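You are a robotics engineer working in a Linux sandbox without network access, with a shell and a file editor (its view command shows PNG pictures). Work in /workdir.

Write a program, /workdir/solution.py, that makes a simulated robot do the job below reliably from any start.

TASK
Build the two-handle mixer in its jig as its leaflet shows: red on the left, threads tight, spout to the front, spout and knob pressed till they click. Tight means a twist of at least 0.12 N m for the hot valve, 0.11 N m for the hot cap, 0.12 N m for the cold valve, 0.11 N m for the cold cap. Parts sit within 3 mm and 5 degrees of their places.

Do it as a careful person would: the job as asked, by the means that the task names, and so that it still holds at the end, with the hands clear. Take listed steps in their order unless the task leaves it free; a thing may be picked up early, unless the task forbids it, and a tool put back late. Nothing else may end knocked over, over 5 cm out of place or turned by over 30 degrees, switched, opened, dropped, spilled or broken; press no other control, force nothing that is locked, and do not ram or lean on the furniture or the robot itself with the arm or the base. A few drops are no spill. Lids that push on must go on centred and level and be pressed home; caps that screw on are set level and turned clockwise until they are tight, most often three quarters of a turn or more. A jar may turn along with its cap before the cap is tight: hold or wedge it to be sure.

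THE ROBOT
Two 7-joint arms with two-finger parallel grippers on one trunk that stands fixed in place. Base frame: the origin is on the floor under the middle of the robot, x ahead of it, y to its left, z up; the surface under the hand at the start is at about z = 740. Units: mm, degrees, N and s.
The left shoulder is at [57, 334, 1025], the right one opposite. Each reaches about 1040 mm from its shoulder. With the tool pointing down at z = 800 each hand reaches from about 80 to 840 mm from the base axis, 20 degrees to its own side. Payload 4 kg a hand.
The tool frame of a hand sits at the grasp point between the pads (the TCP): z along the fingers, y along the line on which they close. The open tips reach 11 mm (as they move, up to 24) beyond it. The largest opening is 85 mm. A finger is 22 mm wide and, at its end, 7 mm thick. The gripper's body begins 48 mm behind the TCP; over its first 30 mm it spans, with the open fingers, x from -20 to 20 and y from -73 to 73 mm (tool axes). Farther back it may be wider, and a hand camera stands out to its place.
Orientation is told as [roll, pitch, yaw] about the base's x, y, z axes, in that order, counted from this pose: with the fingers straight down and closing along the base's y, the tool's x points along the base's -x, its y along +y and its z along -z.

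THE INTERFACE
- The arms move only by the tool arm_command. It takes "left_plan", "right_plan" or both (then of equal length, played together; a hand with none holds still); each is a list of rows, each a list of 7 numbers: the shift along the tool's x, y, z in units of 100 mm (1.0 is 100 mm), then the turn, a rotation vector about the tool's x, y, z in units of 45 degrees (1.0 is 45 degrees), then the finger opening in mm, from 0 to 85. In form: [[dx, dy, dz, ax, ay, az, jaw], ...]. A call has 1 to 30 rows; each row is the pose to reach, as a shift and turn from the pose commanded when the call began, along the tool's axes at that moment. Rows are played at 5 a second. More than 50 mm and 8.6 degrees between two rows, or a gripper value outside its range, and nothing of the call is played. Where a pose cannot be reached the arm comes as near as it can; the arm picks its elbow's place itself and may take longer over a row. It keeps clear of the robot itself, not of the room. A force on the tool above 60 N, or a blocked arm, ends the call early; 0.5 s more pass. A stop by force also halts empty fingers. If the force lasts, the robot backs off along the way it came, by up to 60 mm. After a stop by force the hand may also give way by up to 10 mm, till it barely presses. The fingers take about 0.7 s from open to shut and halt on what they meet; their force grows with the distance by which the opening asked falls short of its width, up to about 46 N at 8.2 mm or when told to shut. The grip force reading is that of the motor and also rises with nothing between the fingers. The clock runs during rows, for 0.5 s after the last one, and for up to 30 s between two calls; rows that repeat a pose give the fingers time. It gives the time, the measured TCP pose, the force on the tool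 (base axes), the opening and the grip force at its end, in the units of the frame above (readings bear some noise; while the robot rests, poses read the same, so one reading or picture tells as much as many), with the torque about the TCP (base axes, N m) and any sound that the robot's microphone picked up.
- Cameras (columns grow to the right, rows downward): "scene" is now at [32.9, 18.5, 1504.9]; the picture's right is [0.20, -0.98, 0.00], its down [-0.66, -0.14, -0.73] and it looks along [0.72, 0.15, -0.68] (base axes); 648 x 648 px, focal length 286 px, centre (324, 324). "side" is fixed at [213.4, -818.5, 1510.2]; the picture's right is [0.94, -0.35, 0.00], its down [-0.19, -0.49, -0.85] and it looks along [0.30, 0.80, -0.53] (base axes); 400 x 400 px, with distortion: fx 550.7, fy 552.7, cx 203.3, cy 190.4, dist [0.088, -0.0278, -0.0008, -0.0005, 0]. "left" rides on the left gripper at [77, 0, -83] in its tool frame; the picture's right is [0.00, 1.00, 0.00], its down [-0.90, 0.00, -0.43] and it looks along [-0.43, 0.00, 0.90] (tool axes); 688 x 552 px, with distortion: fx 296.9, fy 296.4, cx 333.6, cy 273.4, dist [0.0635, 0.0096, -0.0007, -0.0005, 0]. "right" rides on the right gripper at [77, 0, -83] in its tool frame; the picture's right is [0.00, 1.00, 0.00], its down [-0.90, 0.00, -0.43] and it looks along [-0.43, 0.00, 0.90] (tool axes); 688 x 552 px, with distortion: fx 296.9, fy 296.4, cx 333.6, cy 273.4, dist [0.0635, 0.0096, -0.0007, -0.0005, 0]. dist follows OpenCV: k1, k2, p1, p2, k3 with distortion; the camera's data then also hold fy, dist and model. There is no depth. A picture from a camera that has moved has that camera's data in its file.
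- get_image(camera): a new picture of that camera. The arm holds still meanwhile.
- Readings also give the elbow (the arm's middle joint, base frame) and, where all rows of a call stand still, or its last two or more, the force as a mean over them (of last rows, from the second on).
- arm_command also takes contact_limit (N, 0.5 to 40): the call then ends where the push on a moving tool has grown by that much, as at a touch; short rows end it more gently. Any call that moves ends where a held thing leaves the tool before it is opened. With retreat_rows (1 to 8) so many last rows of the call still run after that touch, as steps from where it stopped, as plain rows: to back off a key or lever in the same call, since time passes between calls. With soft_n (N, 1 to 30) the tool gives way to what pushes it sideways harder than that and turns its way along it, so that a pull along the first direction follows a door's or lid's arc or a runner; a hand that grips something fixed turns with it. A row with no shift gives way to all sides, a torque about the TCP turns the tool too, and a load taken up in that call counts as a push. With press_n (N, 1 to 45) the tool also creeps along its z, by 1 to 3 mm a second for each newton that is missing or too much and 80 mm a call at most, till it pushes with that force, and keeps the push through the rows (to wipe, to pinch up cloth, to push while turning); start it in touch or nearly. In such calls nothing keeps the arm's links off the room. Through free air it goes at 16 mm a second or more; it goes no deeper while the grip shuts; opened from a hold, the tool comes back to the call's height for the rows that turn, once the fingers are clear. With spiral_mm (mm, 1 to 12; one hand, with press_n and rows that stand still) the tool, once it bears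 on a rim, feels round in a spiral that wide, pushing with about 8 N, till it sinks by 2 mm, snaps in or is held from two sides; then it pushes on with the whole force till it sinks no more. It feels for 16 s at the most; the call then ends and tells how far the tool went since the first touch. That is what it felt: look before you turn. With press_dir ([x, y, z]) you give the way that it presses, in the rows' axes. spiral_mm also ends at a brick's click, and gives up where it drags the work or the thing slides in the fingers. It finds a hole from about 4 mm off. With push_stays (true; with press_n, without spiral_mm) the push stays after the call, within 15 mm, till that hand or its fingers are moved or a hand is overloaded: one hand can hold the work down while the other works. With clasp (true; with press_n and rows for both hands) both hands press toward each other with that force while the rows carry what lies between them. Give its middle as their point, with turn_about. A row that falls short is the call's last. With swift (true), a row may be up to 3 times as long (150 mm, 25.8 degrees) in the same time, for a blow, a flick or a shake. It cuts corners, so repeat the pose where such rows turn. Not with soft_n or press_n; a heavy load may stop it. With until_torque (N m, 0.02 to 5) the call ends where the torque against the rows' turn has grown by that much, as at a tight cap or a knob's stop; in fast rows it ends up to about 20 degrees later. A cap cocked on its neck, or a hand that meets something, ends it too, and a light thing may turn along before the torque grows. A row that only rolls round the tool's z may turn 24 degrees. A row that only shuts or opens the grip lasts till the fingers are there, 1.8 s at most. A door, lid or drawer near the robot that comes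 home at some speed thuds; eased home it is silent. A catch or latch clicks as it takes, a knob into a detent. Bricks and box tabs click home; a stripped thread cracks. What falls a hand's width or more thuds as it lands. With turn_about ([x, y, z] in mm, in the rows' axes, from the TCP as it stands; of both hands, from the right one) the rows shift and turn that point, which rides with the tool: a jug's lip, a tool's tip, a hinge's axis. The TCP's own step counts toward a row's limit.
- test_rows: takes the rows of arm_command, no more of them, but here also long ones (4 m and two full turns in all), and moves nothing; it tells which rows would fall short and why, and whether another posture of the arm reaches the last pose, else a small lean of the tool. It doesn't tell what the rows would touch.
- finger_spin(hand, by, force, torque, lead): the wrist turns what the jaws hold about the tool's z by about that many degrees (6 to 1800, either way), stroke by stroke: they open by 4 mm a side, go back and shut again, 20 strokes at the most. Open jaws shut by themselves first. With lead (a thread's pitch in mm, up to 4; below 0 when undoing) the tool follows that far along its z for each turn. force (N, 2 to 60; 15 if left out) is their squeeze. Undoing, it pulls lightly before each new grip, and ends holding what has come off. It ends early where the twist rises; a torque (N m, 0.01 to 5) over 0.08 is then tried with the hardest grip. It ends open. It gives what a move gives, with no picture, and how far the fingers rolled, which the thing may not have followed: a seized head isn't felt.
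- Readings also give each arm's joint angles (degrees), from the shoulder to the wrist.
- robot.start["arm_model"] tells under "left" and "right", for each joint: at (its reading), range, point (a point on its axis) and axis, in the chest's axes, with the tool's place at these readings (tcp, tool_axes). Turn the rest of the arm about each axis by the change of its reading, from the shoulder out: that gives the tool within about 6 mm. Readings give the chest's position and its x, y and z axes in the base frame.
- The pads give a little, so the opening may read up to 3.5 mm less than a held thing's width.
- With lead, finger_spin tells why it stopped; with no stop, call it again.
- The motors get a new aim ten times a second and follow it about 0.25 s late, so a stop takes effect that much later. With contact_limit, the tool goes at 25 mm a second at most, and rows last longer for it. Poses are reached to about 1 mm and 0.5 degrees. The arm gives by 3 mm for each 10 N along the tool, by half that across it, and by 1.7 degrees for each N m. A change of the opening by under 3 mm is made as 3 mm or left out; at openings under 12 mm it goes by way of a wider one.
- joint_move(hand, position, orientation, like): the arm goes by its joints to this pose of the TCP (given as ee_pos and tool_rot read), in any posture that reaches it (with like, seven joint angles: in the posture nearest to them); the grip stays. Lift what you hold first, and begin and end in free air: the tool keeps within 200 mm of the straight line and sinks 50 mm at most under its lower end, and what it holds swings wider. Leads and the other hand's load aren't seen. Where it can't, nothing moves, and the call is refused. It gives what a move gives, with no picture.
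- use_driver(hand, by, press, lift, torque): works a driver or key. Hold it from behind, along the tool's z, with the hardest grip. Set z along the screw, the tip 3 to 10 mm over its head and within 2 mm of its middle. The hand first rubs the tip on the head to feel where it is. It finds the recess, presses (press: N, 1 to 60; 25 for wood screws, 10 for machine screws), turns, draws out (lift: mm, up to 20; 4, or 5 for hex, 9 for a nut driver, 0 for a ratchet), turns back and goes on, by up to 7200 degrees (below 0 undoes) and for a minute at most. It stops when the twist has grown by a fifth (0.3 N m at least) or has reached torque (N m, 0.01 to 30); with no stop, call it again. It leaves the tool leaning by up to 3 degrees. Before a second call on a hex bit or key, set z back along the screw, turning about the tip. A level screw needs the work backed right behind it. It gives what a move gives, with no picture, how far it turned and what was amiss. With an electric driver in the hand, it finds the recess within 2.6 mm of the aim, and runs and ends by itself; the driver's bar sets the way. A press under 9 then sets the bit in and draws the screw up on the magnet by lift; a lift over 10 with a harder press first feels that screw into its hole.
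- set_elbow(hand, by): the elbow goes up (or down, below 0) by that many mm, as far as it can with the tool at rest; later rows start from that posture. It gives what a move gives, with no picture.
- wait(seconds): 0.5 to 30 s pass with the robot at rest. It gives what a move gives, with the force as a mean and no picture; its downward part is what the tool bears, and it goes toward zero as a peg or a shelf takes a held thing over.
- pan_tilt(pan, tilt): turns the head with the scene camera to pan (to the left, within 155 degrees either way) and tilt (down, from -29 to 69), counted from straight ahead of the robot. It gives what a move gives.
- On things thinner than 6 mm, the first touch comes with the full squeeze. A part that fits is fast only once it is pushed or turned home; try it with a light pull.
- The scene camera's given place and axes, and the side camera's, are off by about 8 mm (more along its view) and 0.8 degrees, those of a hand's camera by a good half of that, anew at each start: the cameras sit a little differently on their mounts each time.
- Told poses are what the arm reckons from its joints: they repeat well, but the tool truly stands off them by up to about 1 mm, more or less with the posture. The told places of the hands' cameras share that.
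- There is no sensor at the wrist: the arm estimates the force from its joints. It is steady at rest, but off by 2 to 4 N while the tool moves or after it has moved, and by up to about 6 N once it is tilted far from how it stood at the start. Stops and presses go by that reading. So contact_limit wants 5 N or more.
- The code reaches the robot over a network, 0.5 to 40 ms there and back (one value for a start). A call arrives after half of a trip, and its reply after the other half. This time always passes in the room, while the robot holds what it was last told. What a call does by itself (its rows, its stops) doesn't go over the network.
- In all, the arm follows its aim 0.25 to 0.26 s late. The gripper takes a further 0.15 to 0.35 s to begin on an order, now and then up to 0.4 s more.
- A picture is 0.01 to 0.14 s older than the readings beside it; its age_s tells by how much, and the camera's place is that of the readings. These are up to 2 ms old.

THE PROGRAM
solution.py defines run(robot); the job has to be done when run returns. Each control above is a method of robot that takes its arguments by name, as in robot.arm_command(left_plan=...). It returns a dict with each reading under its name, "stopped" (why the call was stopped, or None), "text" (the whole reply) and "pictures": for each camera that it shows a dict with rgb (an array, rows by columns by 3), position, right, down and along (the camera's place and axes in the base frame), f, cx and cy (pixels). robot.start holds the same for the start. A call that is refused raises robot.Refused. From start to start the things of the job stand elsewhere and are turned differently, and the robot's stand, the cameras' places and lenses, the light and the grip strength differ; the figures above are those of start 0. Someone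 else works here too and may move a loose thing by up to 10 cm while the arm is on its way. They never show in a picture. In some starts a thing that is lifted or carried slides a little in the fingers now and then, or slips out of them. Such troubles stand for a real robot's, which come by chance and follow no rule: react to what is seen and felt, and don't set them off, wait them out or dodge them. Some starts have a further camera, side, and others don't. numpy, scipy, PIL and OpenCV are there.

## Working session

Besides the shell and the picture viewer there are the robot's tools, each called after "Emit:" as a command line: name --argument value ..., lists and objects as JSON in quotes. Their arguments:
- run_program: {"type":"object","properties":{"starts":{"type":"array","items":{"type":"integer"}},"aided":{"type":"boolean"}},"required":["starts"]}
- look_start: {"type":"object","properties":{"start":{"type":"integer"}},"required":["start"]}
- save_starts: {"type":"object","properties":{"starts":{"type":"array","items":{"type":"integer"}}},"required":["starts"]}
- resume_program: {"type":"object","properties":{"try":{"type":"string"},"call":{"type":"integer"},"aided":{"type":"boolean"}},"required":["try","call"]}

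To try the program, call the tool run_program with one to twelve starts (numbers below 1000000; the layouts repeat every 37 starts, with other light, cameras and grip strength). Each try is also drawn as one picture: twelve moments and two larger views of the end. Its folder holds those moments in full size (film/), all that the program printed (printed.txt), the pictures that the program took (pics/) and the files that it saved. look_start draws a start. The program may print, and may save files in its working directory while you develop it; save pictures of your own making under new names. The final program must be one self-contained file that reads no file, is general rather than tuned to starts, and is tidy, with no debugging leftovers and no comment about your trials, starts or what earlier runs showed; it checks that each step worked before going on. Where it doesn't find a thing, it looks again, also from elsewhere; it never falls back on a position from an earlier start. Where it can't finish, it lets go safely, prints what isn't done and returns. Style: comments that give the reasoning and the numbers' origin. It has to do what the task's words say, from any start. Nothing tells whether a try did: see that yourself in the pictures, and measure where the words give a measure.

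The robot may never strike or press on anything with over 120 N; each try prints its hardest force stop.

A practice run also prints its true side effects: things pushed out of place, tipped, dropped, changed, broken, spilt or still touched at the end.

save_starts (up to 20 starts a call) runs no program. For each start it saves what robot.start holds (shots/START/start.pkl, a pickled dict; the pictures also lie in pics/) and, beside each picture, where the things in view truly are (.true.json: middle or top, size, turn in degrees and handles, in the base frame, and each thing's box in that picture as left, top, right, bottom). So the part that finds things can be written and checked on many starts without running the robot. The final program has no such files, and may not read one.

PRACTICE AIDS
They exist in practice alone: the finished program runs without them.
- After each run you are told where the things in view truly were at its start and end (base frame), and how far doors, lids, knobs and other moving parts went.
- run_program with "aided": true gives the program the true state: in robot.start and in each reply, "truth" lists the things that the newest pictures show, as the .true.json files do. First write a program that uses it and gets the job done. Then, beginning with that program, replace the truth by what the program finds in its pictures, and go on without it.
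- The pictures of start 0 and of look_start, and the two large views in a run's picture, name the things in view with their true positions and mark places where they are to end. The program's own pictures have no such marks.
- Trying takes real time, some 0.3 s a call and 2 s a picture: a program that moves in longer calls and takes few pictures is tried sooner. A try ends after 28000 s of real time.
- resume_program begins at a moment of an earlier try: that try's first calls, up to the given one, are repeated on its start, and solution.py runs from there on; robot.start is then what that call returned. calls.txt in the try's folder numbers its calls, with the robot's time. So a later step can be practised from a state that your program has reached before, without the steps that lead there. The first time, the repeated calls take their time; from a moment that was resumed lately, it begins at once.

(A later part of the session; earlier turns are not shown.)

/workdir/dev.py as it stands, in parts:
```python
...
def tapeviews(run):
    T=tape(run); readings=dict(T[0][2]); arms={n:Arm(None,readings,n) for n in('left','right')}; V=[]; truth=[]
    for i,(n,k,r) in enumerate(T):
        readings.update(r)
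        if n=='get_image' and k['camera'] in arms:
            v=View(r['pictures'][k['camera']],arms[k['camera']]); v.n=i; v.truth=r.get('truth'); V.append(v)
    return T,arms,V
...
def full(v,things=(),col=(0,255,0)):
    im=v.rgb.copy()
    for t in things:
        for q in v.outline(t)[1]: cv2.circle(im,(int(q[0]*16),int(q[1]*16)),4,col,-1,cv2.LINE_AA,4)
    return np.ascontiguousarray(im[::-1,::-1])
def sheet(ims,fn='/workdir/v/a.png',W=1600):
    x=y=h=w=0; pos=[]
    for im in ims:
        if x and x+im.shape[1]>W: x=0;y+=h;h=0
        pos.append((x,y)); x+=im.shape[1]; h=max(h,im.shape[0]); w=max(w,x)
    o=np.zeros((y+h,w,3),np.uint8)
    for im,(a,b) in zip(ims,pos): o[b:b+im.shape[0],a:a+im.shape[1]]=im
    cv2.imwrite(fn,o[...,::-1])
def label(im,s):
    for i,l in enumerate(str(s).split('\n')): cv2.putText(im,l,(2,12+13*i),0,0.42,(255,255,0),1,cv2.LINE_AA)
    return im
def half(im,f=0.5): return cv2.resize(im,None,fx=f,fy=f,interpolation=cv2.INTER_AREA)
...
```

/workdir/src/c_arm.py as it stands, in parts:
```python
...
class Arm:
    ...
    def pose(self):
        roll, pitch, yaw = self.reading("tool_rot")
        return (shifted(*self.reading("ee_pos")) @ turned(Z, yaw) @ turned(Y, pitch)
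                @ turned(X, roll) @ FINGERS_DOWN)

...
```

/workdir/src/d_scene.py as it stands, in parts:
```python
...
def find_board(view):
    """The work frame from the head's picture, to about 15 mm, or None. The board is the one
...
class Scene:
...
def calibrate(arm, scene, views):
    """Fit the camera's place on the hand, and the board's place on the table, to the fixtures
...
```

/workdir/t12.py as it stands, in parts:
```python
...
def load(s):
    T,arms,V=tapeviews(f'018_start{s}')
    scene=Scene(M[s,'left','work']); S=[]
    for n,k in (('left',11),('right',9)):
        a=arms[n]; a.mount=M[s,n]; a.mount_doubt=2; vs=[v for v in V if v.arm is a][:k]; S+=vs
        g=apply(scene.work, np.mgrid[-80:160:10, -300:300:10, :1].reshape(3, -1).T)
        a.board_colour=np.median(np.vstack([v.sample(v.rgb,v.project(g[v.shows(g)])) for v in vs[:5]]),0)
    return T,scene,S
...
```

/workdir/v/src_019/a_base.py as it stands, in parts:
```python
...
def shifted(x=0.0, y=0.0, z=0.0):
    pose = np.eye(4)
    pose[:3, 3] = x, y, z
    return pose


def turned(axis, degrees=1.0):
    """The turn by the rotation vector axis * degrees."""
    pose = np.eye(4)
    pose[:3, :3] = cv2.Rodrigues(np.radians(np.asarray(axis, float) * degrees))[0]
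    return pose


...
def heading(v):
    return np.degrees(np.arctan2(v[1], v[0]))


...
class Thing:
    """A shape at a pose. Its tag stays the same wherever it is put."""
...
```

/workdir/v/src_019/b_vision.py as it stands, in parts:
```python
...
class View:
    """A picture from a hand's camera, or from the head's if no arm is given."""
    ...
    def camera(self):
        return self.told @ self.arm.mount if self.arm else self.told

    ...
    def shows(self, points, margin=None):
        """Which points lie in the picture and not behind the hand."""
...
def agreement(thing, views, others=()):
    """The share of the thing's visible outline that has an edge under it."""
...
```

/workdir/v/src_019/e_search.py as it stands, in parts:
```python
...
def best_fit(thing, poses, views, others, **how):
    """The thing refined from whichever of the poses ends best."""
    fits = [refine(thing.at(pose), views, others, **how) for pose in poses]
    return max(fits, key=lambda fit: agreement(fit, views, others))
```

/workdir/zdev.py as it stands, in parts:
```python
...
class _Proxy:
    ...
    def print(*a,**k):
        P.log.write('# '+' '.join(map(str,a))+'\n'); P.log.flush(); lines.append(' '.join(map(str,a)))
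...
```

```bash
cd /workdir; cat > lg.sh <<'E'
#!/bin/bash
# lg.sh run first last: the calls of a try
awk -v a=$2 -v b=$3 '/^[0-9]/{n=$1} n>=a && n<=b' runs/$1/log.txt | grep -v "get_image\|scores" | sed "s/ q\[.*\] e\[[^]]*\]//; s/ w[0-9]* / /; s/arm_c/c/; s/{'contact_limit': 8.0}/feel/; s/,'press_dir': \[[^]]*\]//; s/(\(left\|right\) hand)//; s/the force on the tool changed.*/touch/; s/the torque grew.*/torque/" | cut -c1-190
E
chmod +x lg.sh; ./lg.sh 020_start25 200 256; python - <<'E'
from dev import *
T,arms,V=tapeviews('020_start25'); V={v.n:v for v in V}
sheet([label(full(V[n])[60:460,140:540].copy(),n) for n in (211,217,232,236,242,248,254,258) if n in V])
print(sorted(V)[38:48])
E
```

```text
# plan hot handle True left 3.5 [753.7 289.7 760.4] 0 lean 15 15
201 t483.6 L c11  [737.9,286.7,818.1] [-0.2,15.2,-173.3] F[0.9,0.5,0.5] T-0.08 g48.4 
#   before 0.56 [ 0.  -0.1 -0.1]
203 t485.0 L c1  [743.1,288.2,800.8] [0.4,15.2,-173.5] F[0.4,-0.1,-0.4] T-0.11 g48.4 
204 t486.5 L c3 feel [748.4,289.9,778.8] [0.4,15.2,-173.4] F[1.2,0.1,0.3] T0.18 g48.4 
205 t488.5 L c1  [748.4,289.5,781.3] [0.4,15.0,-173.8] F[-0.5,-0.4,4.6] T-0.08 g32.5 
206 t489.8 L c3  [748.4,288.9,814.6] [0.4,15.0,-173.9] F[-0.3,-0.7,-1.0] T-0.07 g32.5 
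207 t493.2 L c13  [694.7,154.8,912.6] [0.4,14.9,135.2] F[1.2,-0.6,0.7] T-0.07 g32.5 
#   in hand 0.31 [-0.1  0.   0.5] [-0.   0.5  0. ]
209 t494.6 L c1  [694.7,154.3,906.3] [0.1,14.5,135.1] F[1.5,0.3,-1.6] T-0.04 g32.5 
210 t496.8 L c4 feel [696.3,154.5,883.5] [-0.3,14.7,135.1] F[1.9,-1.2,1.8] T0.17 g32.5 ["stopped in row 4 : touch
211 t498.1 L c2 feel [696.4,154.4,883.3] [-0.1,14.5,135.2] F[1.6,-0.7,1.8] T0.17 g32.5 ["stopped in row 2 : touch
#   insert hot handle 9.3 [698.7  99.7]
212 t506.0 L c6 {'press_n': 12,'spiral_mm': 4} [697.2,153.7,877.1] [-0.1,11.9,134.3] F[1.2,1.7,1.4] T0.15 g31.9 ['the left tool went since the first touch: [0.9,-0.6,-6.3]','stopped in row 6
213 t507.0 L c1 feel [697.2,153.7,877.1] [-0.2,12.0,134.2] F[-1.5,2.5,7.5] T0.16 g31.9 
#   spiral 3.1 [ 2.4 -0.8  3.1]
214 t508.1 L c2  [697.2,153.6,877.1] [-0.1,11.9,134.2] F[0.9,1.8,1.1] T0.15 g31.9 
215 t509.4 L c3  [697.5,154.0,912.7] [-0.1,11.9,134.3] F[0.9,-1.0,-0.7] T-0.09 g31.9 
216 t510.3 L c1  [695.7,154.9,912.8] [0.2,14.6,135.2] F[0.1,-0.6,-0.2] T-0.1 g31.9 
#   in hand 0.33 [-0.1  0.   0.3] [0.  0.5 0. ]
218 t511.6 L c1  [695.3,154.5,906.7] [0.0,13.8,135.0] F[-0.3,0.1,0.1] T-0.09 g31.9 
219 t514.0 L c4 feel [696.4,154.1,881.7] [-0.6,14.2,135.0] F[3.6,-0.2,0.7] T0.11 g31.9 ["stopped in row 4 : touch
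220 t515.3 L c2 feel [696.3,154.2,881.6] [-0.3,14.2,135.0] F[2.9,-0.9,0.7] T-0.01 g31.9 ["stopped in row 2 : touch
#   insert hot handle 7.8 [698.7  99.9]
221 t532.6 L c6 {'press_n': 12,'spiral_mm': 4} [696.8,154.8,876.8] [0.7,12.7,135.2] F[-5.3,-2.1,9.5] T-0.18 g31.9 ['the left tool went since the first touch: [0.3,0.4,-3.8]']
222 t533.7 L c2  [696.8,154.8,876.9] [0.7,12.7,135.3] F[-1.4,-3.2,3.0] T-0.17 g31.9 
223 t535.0 L c1 feel [696.6,154.8,876.9] [0.7,12.6,135.2] F[1.1,-0.1,1.6] T-0.15 g31.9 ["stopped in row 1 : touch
#   spiral 3.1 [1.6 0.2 3.1]
224 t536.3 L c3  [696.6,155.0,912.9] [0.7,12.6,135.2] F[-0.6,1.1,-0.5] T-0.12 g31.9 
# hot handle: the hot handle won't go in
225 t537.6 L c3  [697.3,154.6,932.8] [0.7,12.6,135.3] F[0.6,-0.7,-1.4] T-0.09 g31.9 
226 t539.9 L c8  [619.6,39.7,813.8] [-4.6,8.9,151.6] F[1.1,0.6,-0.5] T0.14 g31.9 
227 t542.0 L c4 feel [619.3,39.4,781.4] [-4.6,8.9,152.1] F[-1.7,1.1,4.8] T0.13 g31.9 
228 t542.9 L c1  [619.1,39.4,781.6] [-4.7,8.9,152.1] F[-1.3,0.5,0.8] T0.08 g31.9 
229 t544.1 L c1  [619.2,39.5,781.4] [-4.7,8.9,152.1] F[-1.2,0.4,0.8] T0.08 g44.8 
230 t545.4 L c3  [611.8,39.5,821.6] [-4.7,8.9,152.1] F[-0.1,1.8,-1.2] T-0.17 g44.8 
231 t550.4 L c21  [509.9,-6.8,896.8] [4.0,-40.0,15.7] F[0.9,-0.4,1.5] T-0.02 g84.8 
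233 t553.6 L c11  [622.3,39.2,940.3] [0.1,-0.1,62.1] F[-0.2,1.6,-0.6] T-0.08 g84.8 
235 t559.9 L c26  [605.5,117.5,922.3] [16.5,-18.9,-120.2] F[2.3,-1.0,1.3] T-0.04 g84.8 
237 t568.5 L c27  [569.2,11.2,830.8] [-0.1,0.1,57.4] F[1.7,0.6,-1.3] T-0.07 g84.8 
239 t574.1 L c23  [570.0,11.4,830.1] [0.2,0.0,-122.2] F[1.4,1.0,-0.7] T-0.14 g84.8 
# plan hot handle True left 3.6 [569.1  11.  757. ] 27 lean 27 0
241 t578.5 L c14  [541.9,11.2,809.6] [-12.2,24.3,152.5] F[0.2,-2.2,1.6] T0.1 g47.6 
#   before 0.54 [ 0.  -0.1 -0.2]
243 t579.7 L c1  [550.5,10.7,793.1] [-12.7,24.1,152.4] F[-0.7,-1.2,0.3] T0.25 g47.6 
244 t581.3 L c3 feel [561.0,10.4,774.3] [-12.6,24.1,152.5] F[-0.9,-0.5,0.7] T0.01 g47.6 
245 t583.3 L c1  [560.0,11.1,774.8] [-12.9,24.0,152.2] F[-0.4,0.2,0.9] T-0.02 g32.5 
246 t584.6 L c3  [560.5,10.6,809.1] [-12.9,23.9,152.3] F[-0.7,-0.2,-1.9] T0.02 g32.5 
247 t587.8 L c11  [698.9,150.8,915.6] [0.1,-0.2,135.0] F[0.4,0.3,-1.1] T-0.24 g32.5 
#   in hand 0.54 [ 0.   0.  -1.3] [-0.  -0.1  0. ]
249 t589.1 L c1  [699.2,151.4,909.3] [0.1,-0.1,135.0] F[-0.4,1.3,0.2] T0.01 g32.5 
250 t591.2 L c4 feel [699.7,151.5,876.9] [-0.1,0.1,135.1] F[-2.7,0.6,4.4] T-0.03 g32.5 
#   insert hot handle 0.3 [699.2 100.8]
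251 t592.1 L c1  [699.7,151.4,877.0] [-0.1,0.0,135.1] F[-1.5,0.4,2.2] T-0.04 g32.5 
252 t593.4 L c1  [699.7,151.2,875.5] [-0.1,0.0,135.1] F[-0.8,1.3,-1.3] T0.03 g48.4 
253 t594.6 L c3  [699.5,151.4,916.3] [-0.1,0.1,135.1] F[0.3,-0.3,-0.1] T-0.17 g48.4 
# measure hot handle 1.4 0.14 tilt 0.0 yaw 0.6 [698.9 100.5]
# hot handle: the hot handle isn't on its seat
255 t597.0 L c1  [699.4,151.2,915.5] [-0.1,0.1,135.0] F[0.3,-0.3,-1.1] T-0.11 g57.1 
256 t598.4 L c4  [699.4,151.9,956.0] [-0.1,0.1,135.1] F[-0.5,0.7,-0.2] T-0.25 g57.1 
[182, 184, 190, 196, 198, 200, 202, 208, 217, 232]
```

View /workdir/v/a.png

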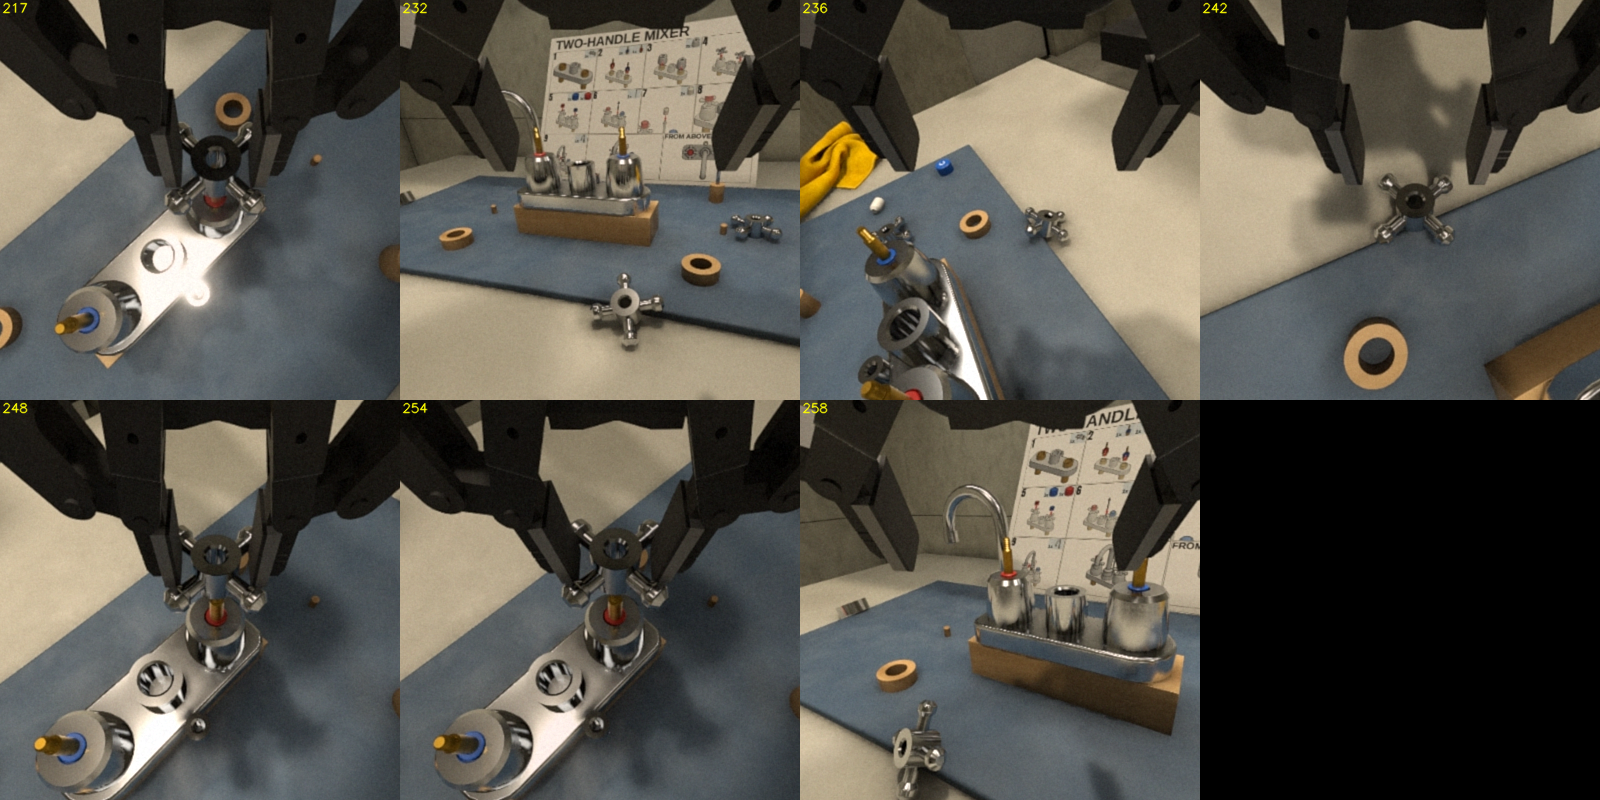

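```bash
cd /workdir; python - <<'E'
from dev import *
T,arms,V=tapeviews('020_start25'); V={v.n:v for v in V}
def z(n,box=(290,140,430,290),s=4):
    im=full(V[n])[box[1]:box[3],box[0]:box[2]]; return label(cv2.resize(im,None,fx=s,fy=s,interpolation=cv2.INTER_CUBIC),n)
T0,a0,V0=tapeviews('020_start0'); 
best=max([v for v in V0+list(V.values())],key=lambda v:0)
im=full(V[232])[70:270,280:520]
sheet([z(248),z(254),cv2.resize(im,None,fx=2,fy=2,interpolation=cv2.INTER_CUBIC)])
E
./lg.sh 020_start25 345 372 | cut -c1-120
```

```text
345 t900.4 L c1  [574.5,159.7,832.6] [0.2,0.2,-108.8] F[0.9,0.4,-1.0] T-0.13 g85.1 
346 t901.9 L c4  [574.4,159.6,872.8] [0.3,0.2,-108.8] F[0.7,-0.8,-0.2] T-0.17 g85.1 
347 t908.6 L c30  [482.6,103.3,892.6] [-14.4,-32.5,56.8] F[1.4,-0.6,-0.2] T-0.01 g85.1 
348 t910.1 L c4  [470.4,96.6,895.7] [4.2,-39.8,24.6] F[1.4,-0.9,1.1] T0.11 g85.1 
350 t913.4 L c11  [575.0,159.8,940.3] [0.0,0.0,71.0] F[-0.4,0.0,0.1] T-0.15 g85.1 
352 t919.6 L c26  [545.8,234.1,922.1] [16.5,-19.1,-111.4] F[0.2,-2.8,1.5] T0.03 g85.1 
354 t928.3 L c27  [588.0,100.2,939.6] [-0.1,-0.2,66.2] F[1.5,0.9,-1.4] T-0.21 g85.1 
356 t934.5 L c26  [567.2,177.7,922.3] [16.7,-19.1,-116.6] F[1.0,-1.1,-0.2] T-0.02 g85.1 
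358 t943.2 L c25  [438.9,249.8,940.3] [-0.2,0.1,77.1] F[1.5,-1.4,0.2] T-0.03 g85.1 
360 t949.4 L c26  [401.8,322.0,921.9] [16.4,-19.0,-105.1] F[1.0,-0.6,-0.6] T-0.04 g85.1 
362 t958.4 L c24  [608.6,350.5,939.7] [0.0,-0.3,91.5] F[1.2,2.4,-0.3] T-0.14 g85.1 
364 t964.5 L c26  [554.5,410.4,921.9] [16.8,-19.0,-91.0] F[0.3,-0.5,-0.1] T0.01 g85.1 
366 t975.0 L c27  [761.2,115.1,933.5] [-15.0,-0.1,72.7] F[0.8,0.3,-1.6] T-0.07 g85.1 
368 t981.0 L c25  [777.7,175.1,922.0] [16.5,-18.8,-110.1] F[0.7,0.9,1.2] T-0.04 g85.1 
370 t988.3 L c13  [340.0,429.5,989.8] [0.1,0.2,180.0] F[3.1,-0.3,1.7] T-0.11 g85.1 
371 t992.0 R c10  [439.0,-50.8,939.6] [-0.2,0.0,127.3] F[1.0,1.6,1.5] T-0.2 g84.8 
```

View /workdir/v/a.png

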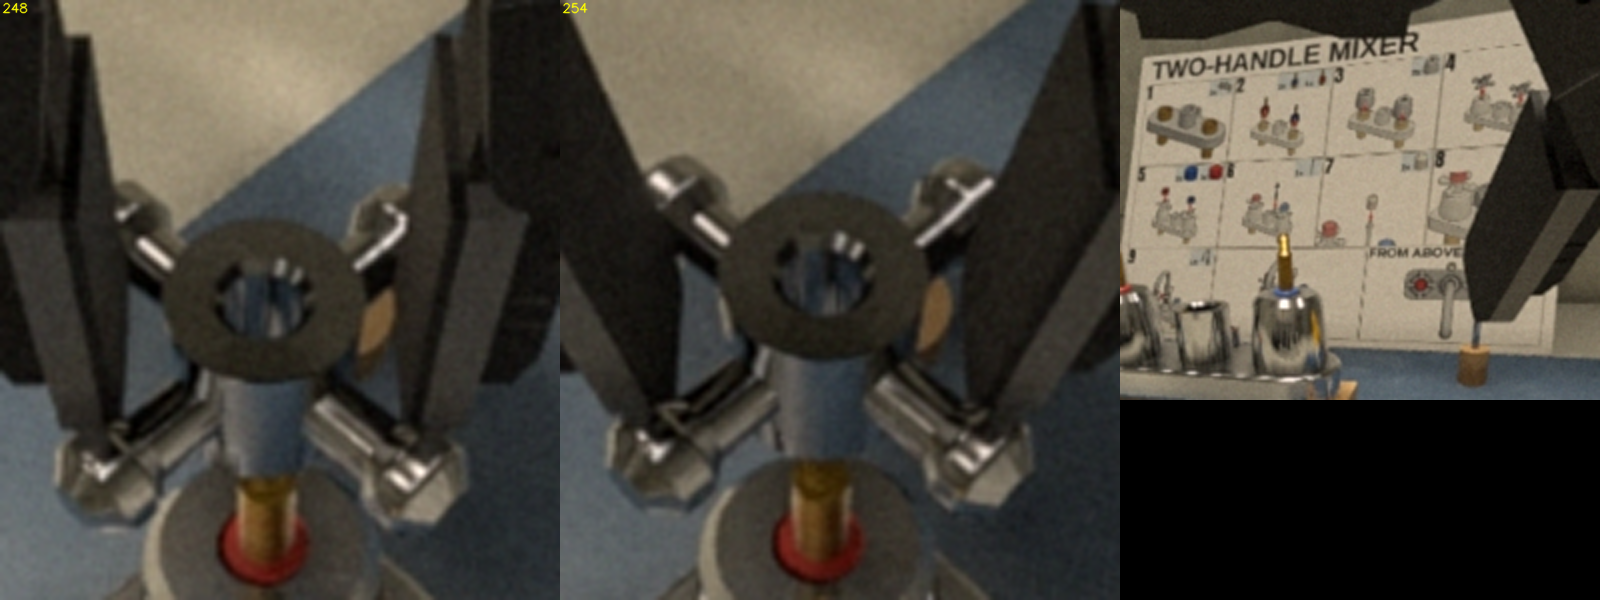

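```bash
cd /workdir; cat >> dev.py <<'E'
def calibrated(run):
    """The tape, arms with fitted mounts, the views by call number, and a scene."""
    import os
    T,arms,V=tapeviews(run); fn=f'/workdir/v/cal_{run}.pkl'
    sv=next(r['pictures']['scene'] for n,k,r in T if n=='get_image' and k['camera']=='scene')
    if os.path.exists(fn):
        work,m=pickle.load(open(fn,'rb')); scene=Scene(work)
        for n,a in arms.items(): a.mount,a.board_colour=m[n]; a.mount_doubt=2.0
    else:
        scene=Scene(find_board(View(sv)))
        for n,a in arms.items(): calibrate(a,scene,[v for v in V if v.arm is a and v.n<50][:11 if n=='left' else 9])
        pickle.dump((scene.work,{n:(a.mount,a.board_colour) for n,a in arms.items()}),open(fn,'wb'))
    scene.keep_out=[]
    return T,arms,{v.n:v for v in V},scene
E
cat > t21.py <<'E'
from dev import *
for run in sys.argv[1:]:
    T,arms,V,scene=calibrated(run)
    log=open(f'runs/{run}/log.txt').read().split('\n'); n=0; ev={}
    for l in log:
        if l[:1].isdigit(): n=int(l.split()[0])
        elif l.startswith(('# plan','# screw','# spout')): ev[n]=l[2:18]
    first=min(n for n,l in ev.items() if 'cold handle' in l)-8
    for n in sorted(set(V)|set(ev)):
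        if n<first: continue
        if n in V:
            v=V[n]; out=[]
            for y in (51,-51):
                h=Thing('handle',scene.work@shifted(0,y,96))
                if np.linalg.norm(v.camera[:3,3]-h.centre)<260 and v.shows(h.sample).mean()>.7:
                    f=best_fit(h,[h.pose@turned(Z,a) for a in (-6,0,6,12)],[v],[],spread=(1,1,.5,.1,.1,5))
                    a=agreement(f,[v]); out.append(f'{heading(f.pose[:3,0]):5.1f}({a:.2f})' if a>.28 else '  -  ')
                else: out.append('  -  ')
            if any('(' in o for o in out): print(n,*out,end=' | ')
        if n in ev: print('\n',ev[n],end=': ')
    print()
E
python t21.py 020_start7 020_start26
```

```text
212   2.0(0.53)   -   | 
 plan cold handle: 230   -    -0.7(0.50) | 
 plan hot cap Tru: 242  -1.9(0.42)  -4.9(0.35) | 248  -1.6(0.35)  -0.6(0.46) | 
 screw hot cap le: 250  -2.8(0.31)   -   | 
 plan cold cap Tr: 288   -     1.3(0.36) | 294   -     2.7(0.31) | 
 screw cold cap l: 296   7.6(0.31)   -   | 
 plan rod True le: 336   -     5.2(0.28) | 342   8.8(0.29)   6.9(0.35) | 344   7.2(0.36)   6.5(0.40) | 
 plan knob True r: 
 plan ring True l: 385   -     5.8(0.29) | 
 plan spout True : 404   5.6(0.32)   -   | 
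 spout: no clear : 
 spout left 2.4 -: 424   2.4(0.30)   4.8(0.36) | 426   -     8.3(0.42) | 430   5.3(0.33)  10.0(0.39) | 
210   4.7(0.47)   -   | 
 plan cold handle: 229   -     1.6(0.52) | 
 plan hot cap Tru: 241   3.4(0.30)   -   | 248   2.7(0.34)   -   | 
 screw hot cap le: 251   0.8(0.30)   -   | 
 plan cold cap Tr: 290   -     2.1(0.38) | 299   -     1.7(0.35) | 
 screw cold cap r: 302   6.9(0.38)   0.3(0.38) | 
 plan rod True ri: 340   2.8(0.31)   -   | 346   4.9(0.38)   6.7(0.32) | 348   5.2(0.29)   1.4(0.32) | 
 plan knob True r: 360   7.1(0.36)   -   | 366   6.4(0.37)   -   | 
 plan ring True l: 393   -     4.0(0.28) | 
 spout: no clear : 
 plan spout True : 411   8.8(0.34)   -   | 
 spout: no clear : 
 spout left 1.7 -: 430   8.2(0.38)   7.1(0.32) | 432   -     4.7(0.29) | 434   6.7(0.33)   3.3(0.30) | 436   6.9(0.36)   8.3(0.34) | 
```

```bash
cd /workdir; grep -n "plan spout" runs/020_start1/log.txt | head -1; n=$(awk '/^[0-9]/{n=$1} /plan spout/{print n; exit}' runs/020_start1/log.txt); echo $n; ./lg.sh 020_start1 $((n-6)) $((n+42)) | cut -c1-130; python - <<E
from dev import *
T,arms,V=tapeviews('020_start1'); V={v.n:v for v in V}
ns=[n for n in V if $n-3<=n<=$n+38]; print(ns)
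sheet([label(half(full(V[n]),.58),n) for n in ns[:16]])
E
```

```text
539:# plan spout True left 3.6 [789.3 187.5 831.7] 3 lean 31 30
425
419 t1105.6 L c1  [649.3,-0.6,840.1] [0.1,9.7,-125.0] F[-1.3,-0.2,-0.2] T0.21 g50.0 ['stops so far: 1']
420 t1107.0 L c3  [645.2,-6.3,878.6] [0.1,9.7,-125.0] F[-2.1,-1.0,-0.6] T-0.26 g50.0 ['stops so far: 1']
# measure ring -1.4 0.48 tilt 0.0 yaw 0.0 [650.1   0.9]
422 t1115.2 L c17  [753.3,193.9,969.2] [-10.9,10.4,122.5] F[-0.9,-0.5,-1.4] T-0.08 g84.8 ['stops so far: 1']
424 t1120.5 L c20  [761.4,239.1,960.9] [16.6,-18.8,-104.3] F[-0.3,-0.7,-0.7] T0.0 g84.8 ['stops so far: 1']
# plan spout True left 3.6 [789.3 187.5 831.7] 3 lean 31 30
426 t1129.2 L c15  [761.6,149.6,862.7] [3.2,30.4,173.1] F[-1.1,-0.4,-0.4] T0.14 g32.4 ['stops so far: 1']
#   before 0.18 [-0.1  0.   0.1]
# spout: the spout has been moved
428 t1131.0 L c1  [761.5,150.1,862.9] [3.2,30.4,173.2] F[-0.9,-0.3,-0.3] T0.08 g40.5 ['stops so far: 1']
429 t1132.5 L c4  [741.7,154.9,897.1] [3.2,30.4,173.2] F[-0.2,-0.9,1.4] T-0.06 g40.5 ['stops so far: 1']
430 t1136.1 L c14  [741.0,197.9,933.7] [-14.8,-0.2,78.3] F[-1.0,-0.1,-0.3] T-0.04 g85.3 ['stops so far: 1']
432 t1138.4 L c5  [694.2,111.5,895.4] [-28.5,-29.3,86.5] F[-3.0,-1.4,-0.5] T-0.06 g85.3 ['stops so far: 1']
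434 t1145.3 L c29  [751.6,257.4,922.5] [16.5,-18.9,-104.2] F[0.1,-0.7,-0.9] T-0.06 g85.3 ['stops so far: 1']
436 t1155.5 L c20  [750.4,193.3,970.5] [-10.6,10.4,122.5] F[-0.8,-1.0,-1.2] T-0.02 g85.3 ['stops so far: 1']
438 t1160.6 L c20  [757.8,240.0,962.9] [16.5,-18.9,-104.2] F[-0.7,0.2,0.1] T-0.12 g85.3 ['stops so far: 1']
# plan spout True left 3.7 [783.5 186.9 832.4] 6 lean 28 30
440 t1167.1 L c14  [764.1,145.6,866.8] [5.6,27.1,-172.1] F[-0.2,-1.7,0.5] T0.18 g31.6 ['stops so far: 1']
#   before 0.16 [-0.1 -0.  -0.2]
# spout: the spout has been moved
442 t1168.9 L c1  [763.9,146.0,866.6] [5.7,27.1,-172.0] F[-0.3,-1.3,0.4] T0.14 g39.7 ['stops so far: 1']
443 t1170.4 L c4  [745.2,147.0,901.9] [5.7,27.1,-172.0] F[-0.9,0.0,-1.0] T-0.22 g39.7 ['stops so far: 1']
444 t1174.4 L c16  [736.1,197.0,932.9] [-15.0,-0.1,78.4] F[-1.8,-1.2,-1.5] T0.09 g85.3 ['stops so far: 1']
446 t1176.6 L c5  [687.6,110.7,896.3] [-28.0,-29.5,86.0] F[-1.7,-2.7,0.1] T-0.07 g85.3 ['stops so far: 1']
448 t1183.6 L c29  [745.4,258.0,922.9] [16.7,-18.8,-104.5] F[-1.7,-0.6,-1.1] T0.07 g85.3 ['stops so far: 1']
450 t1193.0 L c20  [762.7,194.3,969.2] [-10.9,10.6,122.4] F[-1.2,-0.9,1.4] T-0.13 g85.3 ['stops so far: 1']
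452 t1198.1 L c20  [770.3,240.7,960.7] [16.7,-18.9,-103.9] F[-0.4,-1.0,1.0] T0.1 g85.3 ['stops so far: 1']
# plan spout True left 3.6 [799.5 186.8 830.5] 3 lean 31 30
454 t1205.7 L c16  [765.4,157.2,861.8] [3.9,30.6,161.4] F[-0.6,-0.4,1.9] T0.02 g32.4 ['stops so far: 1']
#   before 0.19 [-0.   0.1 -0.1]
# spout: the spout has been moved
456 t1207.5 L c1  [765.1,157.1,862.0] [4.0,30.5,161.5] F[-0.7,-0.6,1.8] T0.03 g40.5 ['stops so far: 1']
457 t1209.0 L c4  [746.3,166.3,896.3] [4.0,30.5,161.5] F[-0.4,-1.0,-0.5] T0.08 g40.5 ['stops so far: 1']
458 t1212.5 L c13  [750.9,196.5,933.0] [-15.0,0.0,78.6] F[-0.8,0.3,0.0] T-0.04 g85.3 ['stops so far: 1']
460 t1214.7 L c5  [704.9,110.3,896.1] [-28.6,-29.4,86.4] F[-3.2,-2.2,0.1] T-0.01 g85.3 ['stops so far: 1']
462 t1221.6 L c29  [761.4,257.7,923.0] [16.4,-19.2,-104.1] F[0.0,-0.3,-0.1] T-0.16 g85.3 ['stops so far: 1']
464 t1234.5 L c25  [766.7,192.9,970.1] [-15.3,0.0,78.6] F[0.4,-0.8,-0.2] T-0.09 g85.3 ['stops so far: 1']
466 t1239.6 L c20  [774.5,238.6,960.7] [24.8,-2.1,-146.9] F[0.2,0.6,0.4] T0.1 g85.3 ['stops so far: 1']
# plan spout True left 3.7 [800.5 185.5 831.2] 5 lean 38 40
[423, 425, 427, 431, 433, 435, 437, 439, 441, 445, 447, 449, 451, 453, 455, 459, 461, 463]
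```

View /workdir/v/a.png

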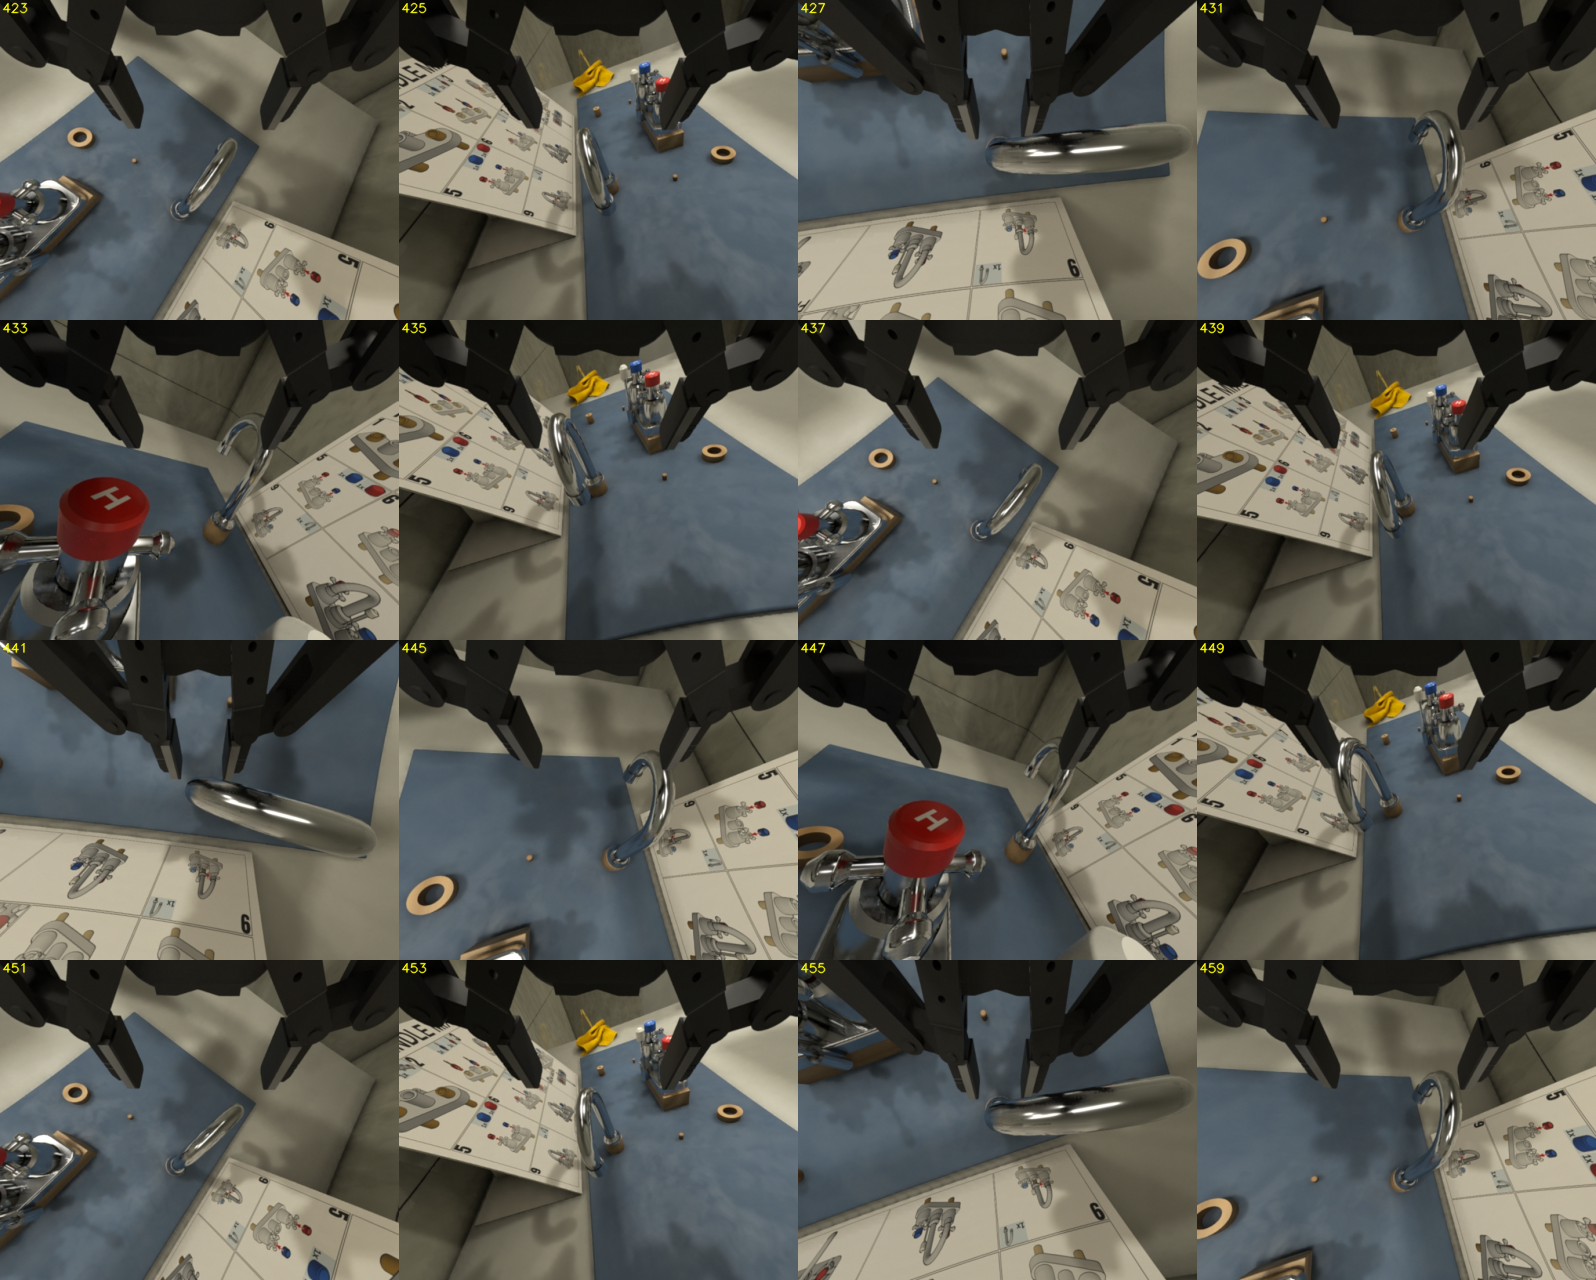

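```bash
cd /workdir; for s in 0 1 7 13 25 26; do awk '/^# plan/{k=$3" "$4} /^#   before/{printf "%s:%s ", substr(k,1,7), $3} END{print ""}' runs/020_start$s/log.txt | sed 's/ Tr[ue]*//g; s/ /_/g; s/\([0-9]\)_/\1 /g'; done; n=$(awk '/^[0-9]/{n=$1} /plan knob/{print n; exit}' runs/020_start1/log.txt); ./lg.sh 020_start1 $((n-22)) $((n+28)) | cut -c1-210
```

```text
hot_val:0.56 cold_va:0.68 hot_shr:0.74 cold_sh:0.78 hot_han:0.6 cold_ha:0.54 hot_cap:0.04 hot_cap:0.89 cold_ca:0.87 rod:0.66 knob:0.72 ring:0.66 spout_T:0.56 
hot_val:0.53 hot_val:0.65 cold_va:0.73 hot_shr:0.78 cold_sh:0.81 hot_han:0.47 cold_ha:0.55 hot_cap:0.87 cold_ca:0.88 rod:0.54 knob:0.87 ring:0.57 spout_T:0.18 spout_T:0.16 spout_T:0.19 spout_T:0.61 
hot_val:0.65 cold_va:0.67 hot_shr:0.81 hot_shr:0.76 cold_sh:0.78 hot_han:0.49 cold_ha:0.53 hot_cap:0.7 cold_ca:0.88 rod:0.51 knob:0.61 ring:0.64 spout_T:0.58 
hot_val:0.57 cold_va:0.61 hot_shr:0.73 cold_sh:0.74 hot_han:0.55 cold_ha:0.47 hot_cap:0.65 cold_ca:0.71 rod:0.7 knob:0.71 ring:0.66 spout_T:0.66 
hot_val:0.63 cold_va:0.7 hot_shr:0.69 cold_sh:0.7 hot_han:0.56 hot_han:0.54 hot_han:0.45 hot_han:0.54 
hot_val:0.66 cold_va:0.73 hot_shr:0.71 cold_sh:0.79 hot_han:0.55 cold_ha:0.58 hot_cap:0.87 cold_ca:0.85 rod:0.49 knob:0.83 ring:0.67 spout_T:0.66 
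355 t918.0 R c6 {'press_n': 12,'spiral_mm': 4} [683.4,-2.0,910.2] [0.1,18.7,-110.5] F[1.5,1.3,7.2] T0.07 g9.7 ['the right tool went since the first touch: [-0.3,1.8,-2.5]']
356 t919.1 R c1  [682.9,-1.9,910.3] [0.2,18.6,-110.0] F[2.3,1.2,2.7] T0.05 g9.7 
357 t920.5 R c3 feel [683.2,-1.4,910.0] [0.2,18.6,-109.9] F[0.3,0.7,-1.0] T0.01 g9.7 ["stopped in row 2 : touch
#   spiral 17.4 [ 0.2  2.8 17.4]
358 t922.4 R c2  [683.0,-3.0,931.2] [-0.3,18.5,-110.1] F[0.5,0.8,-1.0] T0.05 g9.7 
359 t924.1 R c1  [683.3,-5.3,930.1] [-0.3,18.4,-110.1] F[-0.6,1.6,-1.2] T0.06 g9.7 
#   in hand 0.27 [ 5.8 -0.  -6.1] [ 0.  -3.1  0. ]
361 t925.6 R c1  [683.0,-5.1,930.9] [0.1,21.4,-110.0] F[0.3,1.3,-0.4] T0.07 g9.7 
362 t927.9 R c5 feel [682.8,-4.6,909.7] [0.4,21.7,-109.9] F[1.2,0.9,-1.7] T0.17 g9.7 ["stopped in row 5 : touch
363 t929.5 R c3 feel [683.0,-4.5,910.0] [-0.1,21.7,-110.0] F[1.3,1.3,0.4] T0.11 g9.7 ["stopped in row 2 : touch
#   insert rod 11.4 [649.2   0. ]
364 t948.3 R c6 {'press_n': 12,'spiral_mm': 4} [682.4,-5.2,883.7] [0.0,21.5,-111.1] F[0.9,0.8,7.3] T0.08 g9.7 ['the right tool went since the first touch: [-0.6,-0.6,-1.8]']
365 t949.2 R c1  [682.2,-5.0,883.7] [0.1,21.4,-111.1] F[2.4,1.4,2.5] T0.05 g9.7 
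366 t950.2 R c1 feel [681.0,-5.6,883.8] [-0.1,21.2,-111.1] F[3.0,1.4,-0.7] T0.05 g9.7 
#   spiral -9.8 [ -1.7  -1.6 -14.8]
367 t951.5 R c1  [680.5,-5.5,883.1] [-0.1,21.1,-110.6] F[1.5,1.5,-1.6] T0.03 g20.5 
368 t952.9 R c3  [675.7,-18.7,920.8] [-0.1,21.1,-110.6] F[0.2,1.9,-0.5] T-0.03 g20.5 
369 t955.0 R c7  [663.5,-11.6,926.9] [-0.1,15.0,-151.9] F[0.9,1.2,0.2] T0.02 g84.8 
371 t958.9 R c14  [647.9,15.5,920.7] [16.7,-19.0,-64.6] F[0.6,0.3,0.4] T0.01 g84.8 
# measure rod 1.3 0.57 tilt 1.0 yaw 0.4 [649.5  -0.3]
373 t968.0 R c30  [679.2,-260.0,878.3] [0.1,-0.1,96.7] F[0.5,0.6,0.4] T0.05 g85.3 
374 t969.2 R c2  [678.9,-260.3,816.5] [0.2,0.0,96.8] F[0.2,0.7,-0.2] T0.09 g84.8 
376 t975.0 R c23  [679.1,-260.3,817.6] [0.0,0.1,-83.3] F[0.0,2.1,0.0] T0.04 g84.8 
# plan knob True right 2.8 [ 679.  -259.8  760.8] 1 lean 10 10
378 t978.4 R c3  [679.7,-269.9,817.8] [-0.9,9.7,-91.9] F[1.1,1.7,0.1] T0.08 g24.8 
#   before 0.87 [-0.1  0.1 -0.1]
380 t979.7 R c1  [678.7,-266.3,800.7] [-0.8,9.7,-91.9] F[1.0,0.5,0.1] T0.06 g24.8 
381 t981.5 R c3 feel [678.8,-262.9,777.7] [-0.9,9.7,-91.9] F[-0.3,0.9,0.6] T0.08 g24.8 
382 t982.8 R c1  [678.8,-263.0,777.9] [-0.4,9.8,-91.8] F[0.4,0.5,0.7] T0.09 g14.9 
383 t984.1 R c3  [678.7,-263.1,813.4] [-0.4,9.8,-91.8] F[0.7,0.1,-0.4] T-0.02 g14.9 
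384 t988.4 R c16  [682.1,-1.8,921.9] [-0.1,10.0,-170.2] F[0.1,0.7,-1.3] T0.1 g14.9 
#   in hand 0.33 [-1.4  0.  -0.3] [ 0.   3.1 -0. ]
386 t989.9 R c1  [680.3,-0.3,917.0] [-0.3,6.9,-170.2] F[-0.4,1.8,-0.8] T0.04 g14.9 
387 t991.2 R c2 feel [681.0,-0.2,905.3] [-0.3,7.2,-170.2] F[0.1,1.9,4.3] T0.08 g14.9 
#   insert knob 0.4 [649.6   0.1]
388 t992.1 R c1  [680.8,-0.3,905.4] [-0.3,7.0,-170.2] F[0.1,1.6,2.6] T0.06 g14.9 
389 t993.5 R c1  [680.6,-0.5,905.4] [-0.3,7.0,-170.2] F[-0.1,1.6,1.3] T0.05 g24.3 
390 t994.9 R c3  [675.7,-0.8,945.6] [-0.3,7.0,-170.2] F[1.2,0.9,-0.2] T0.03 g24.3 
# measure knob 2.4 0.78 tilt 0.2 yaw 0.1 [649.4  -0.3]
392 t999.7 R c14  [340.8,-429.7,993.2] [0.1,-0.2,-180.0] F[0.2,1.0,1.3] T0.04 g24.3 
393 t1004.2 L c14  [678.8,2.0,946.1] [-8.8,4.7,89.7] F[-0.3,-0.3,-0.9] T-0.02 g0.0 
394 t1005.9 L c1  [678.6,1.8,928.6] [-8.8,4.7,89.7] F[-0.8,-1.1,0.0] T0.12 g0.0 
395 t1007.0 L c2 feel [679.8,1.7,920.6] [-8.9,4.7,89.6] F[-1.4,-0.6,1.6] T0.17 g0.0 
396 t1008.9 L c6 {'press_n': 15} [682.3,0.7,919.9] [-9.8,5.1,89.5] F[-1.5,0.1,14.6] T0.11 g0.0 
#   press 15 [-1.5  0.1 14.6] [682.3   0.7 919.9] 
397 t1010.9 L c6 {'press_n': 25} [683.4,0.5,918.8] [-10.5,5.3,89.5] F[-2.0,0.0,23.8] T0.08 g0.0 
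#   press 25 [-2.   0.  23.8] [683.4   0.5 918.8] 
398 t1012.8 L c6 {'press_n': 33} [684.6,-0.0,918.5] [-11.1,5.6,89.5] F[-3.3,1.3,33.0] T0.1 g0.0 
#   press 33 [-3.3  1.3 33. ] [684.6   0.  918.5] 
399 t1015.3 L c6 {'press_n': 40} [685.8,-0.8,920.9] [-11.5,5.8,89.4] F[-4.7,1.2,4.9] T0.13 g0.0 ['stops so far: 1','stopped in row 6 : the arm was blocked; the commanded pose is now the meas
#   press 40 [-4.7  1.2  4.9] [685.8  -0.8 920.9] 
400 t1017.2 L c6 {'press_n': 45} [689.5,-2.5,918.4] [-13.3,6.6,89.2] F[-9.1,4.6,38.8] T0.16 g0.0 ['heard: snap','stops so far: 1']
#   press 45 [-9.1  4.6 38.8] [689.5  -2.5 918.4] heard: snap
401 t1019.0 L c5  [688.3,-1.8,919.1] [-12.2,6.1,89.3] F[-4.2,2.4,16.7] T0.1 g0.0 ['stops so far: 1']
402 t1020.1 L c2  [687.6,-1.5,919.3] [-11.7,5.9,89.4] F[-3.3,1.6,8.1] T0.05 g0.0 ['stops so far: 1']
403 t1021.0 L c1  [686.9,-1.2,919.4] [-11.5,5.8,89.4] F[-3.5,1.5,5.8] T0.02 g0.0 ['stops so far: 1']
404 t1022.4 L c3  [686.8,-1.1,950.7] [-11.5,5.8,89.4] F[-0.3,-1.5,-0.9] T-0.13 g0.0 ['stops so far: 1']
405 t1051.3 L c11  [714.0,344.7,823.4] [0.1,-0.1,90.9] F[-1.5,-0.6,-2.1] T0.03 g85.3 ['stops so far: 1']
```

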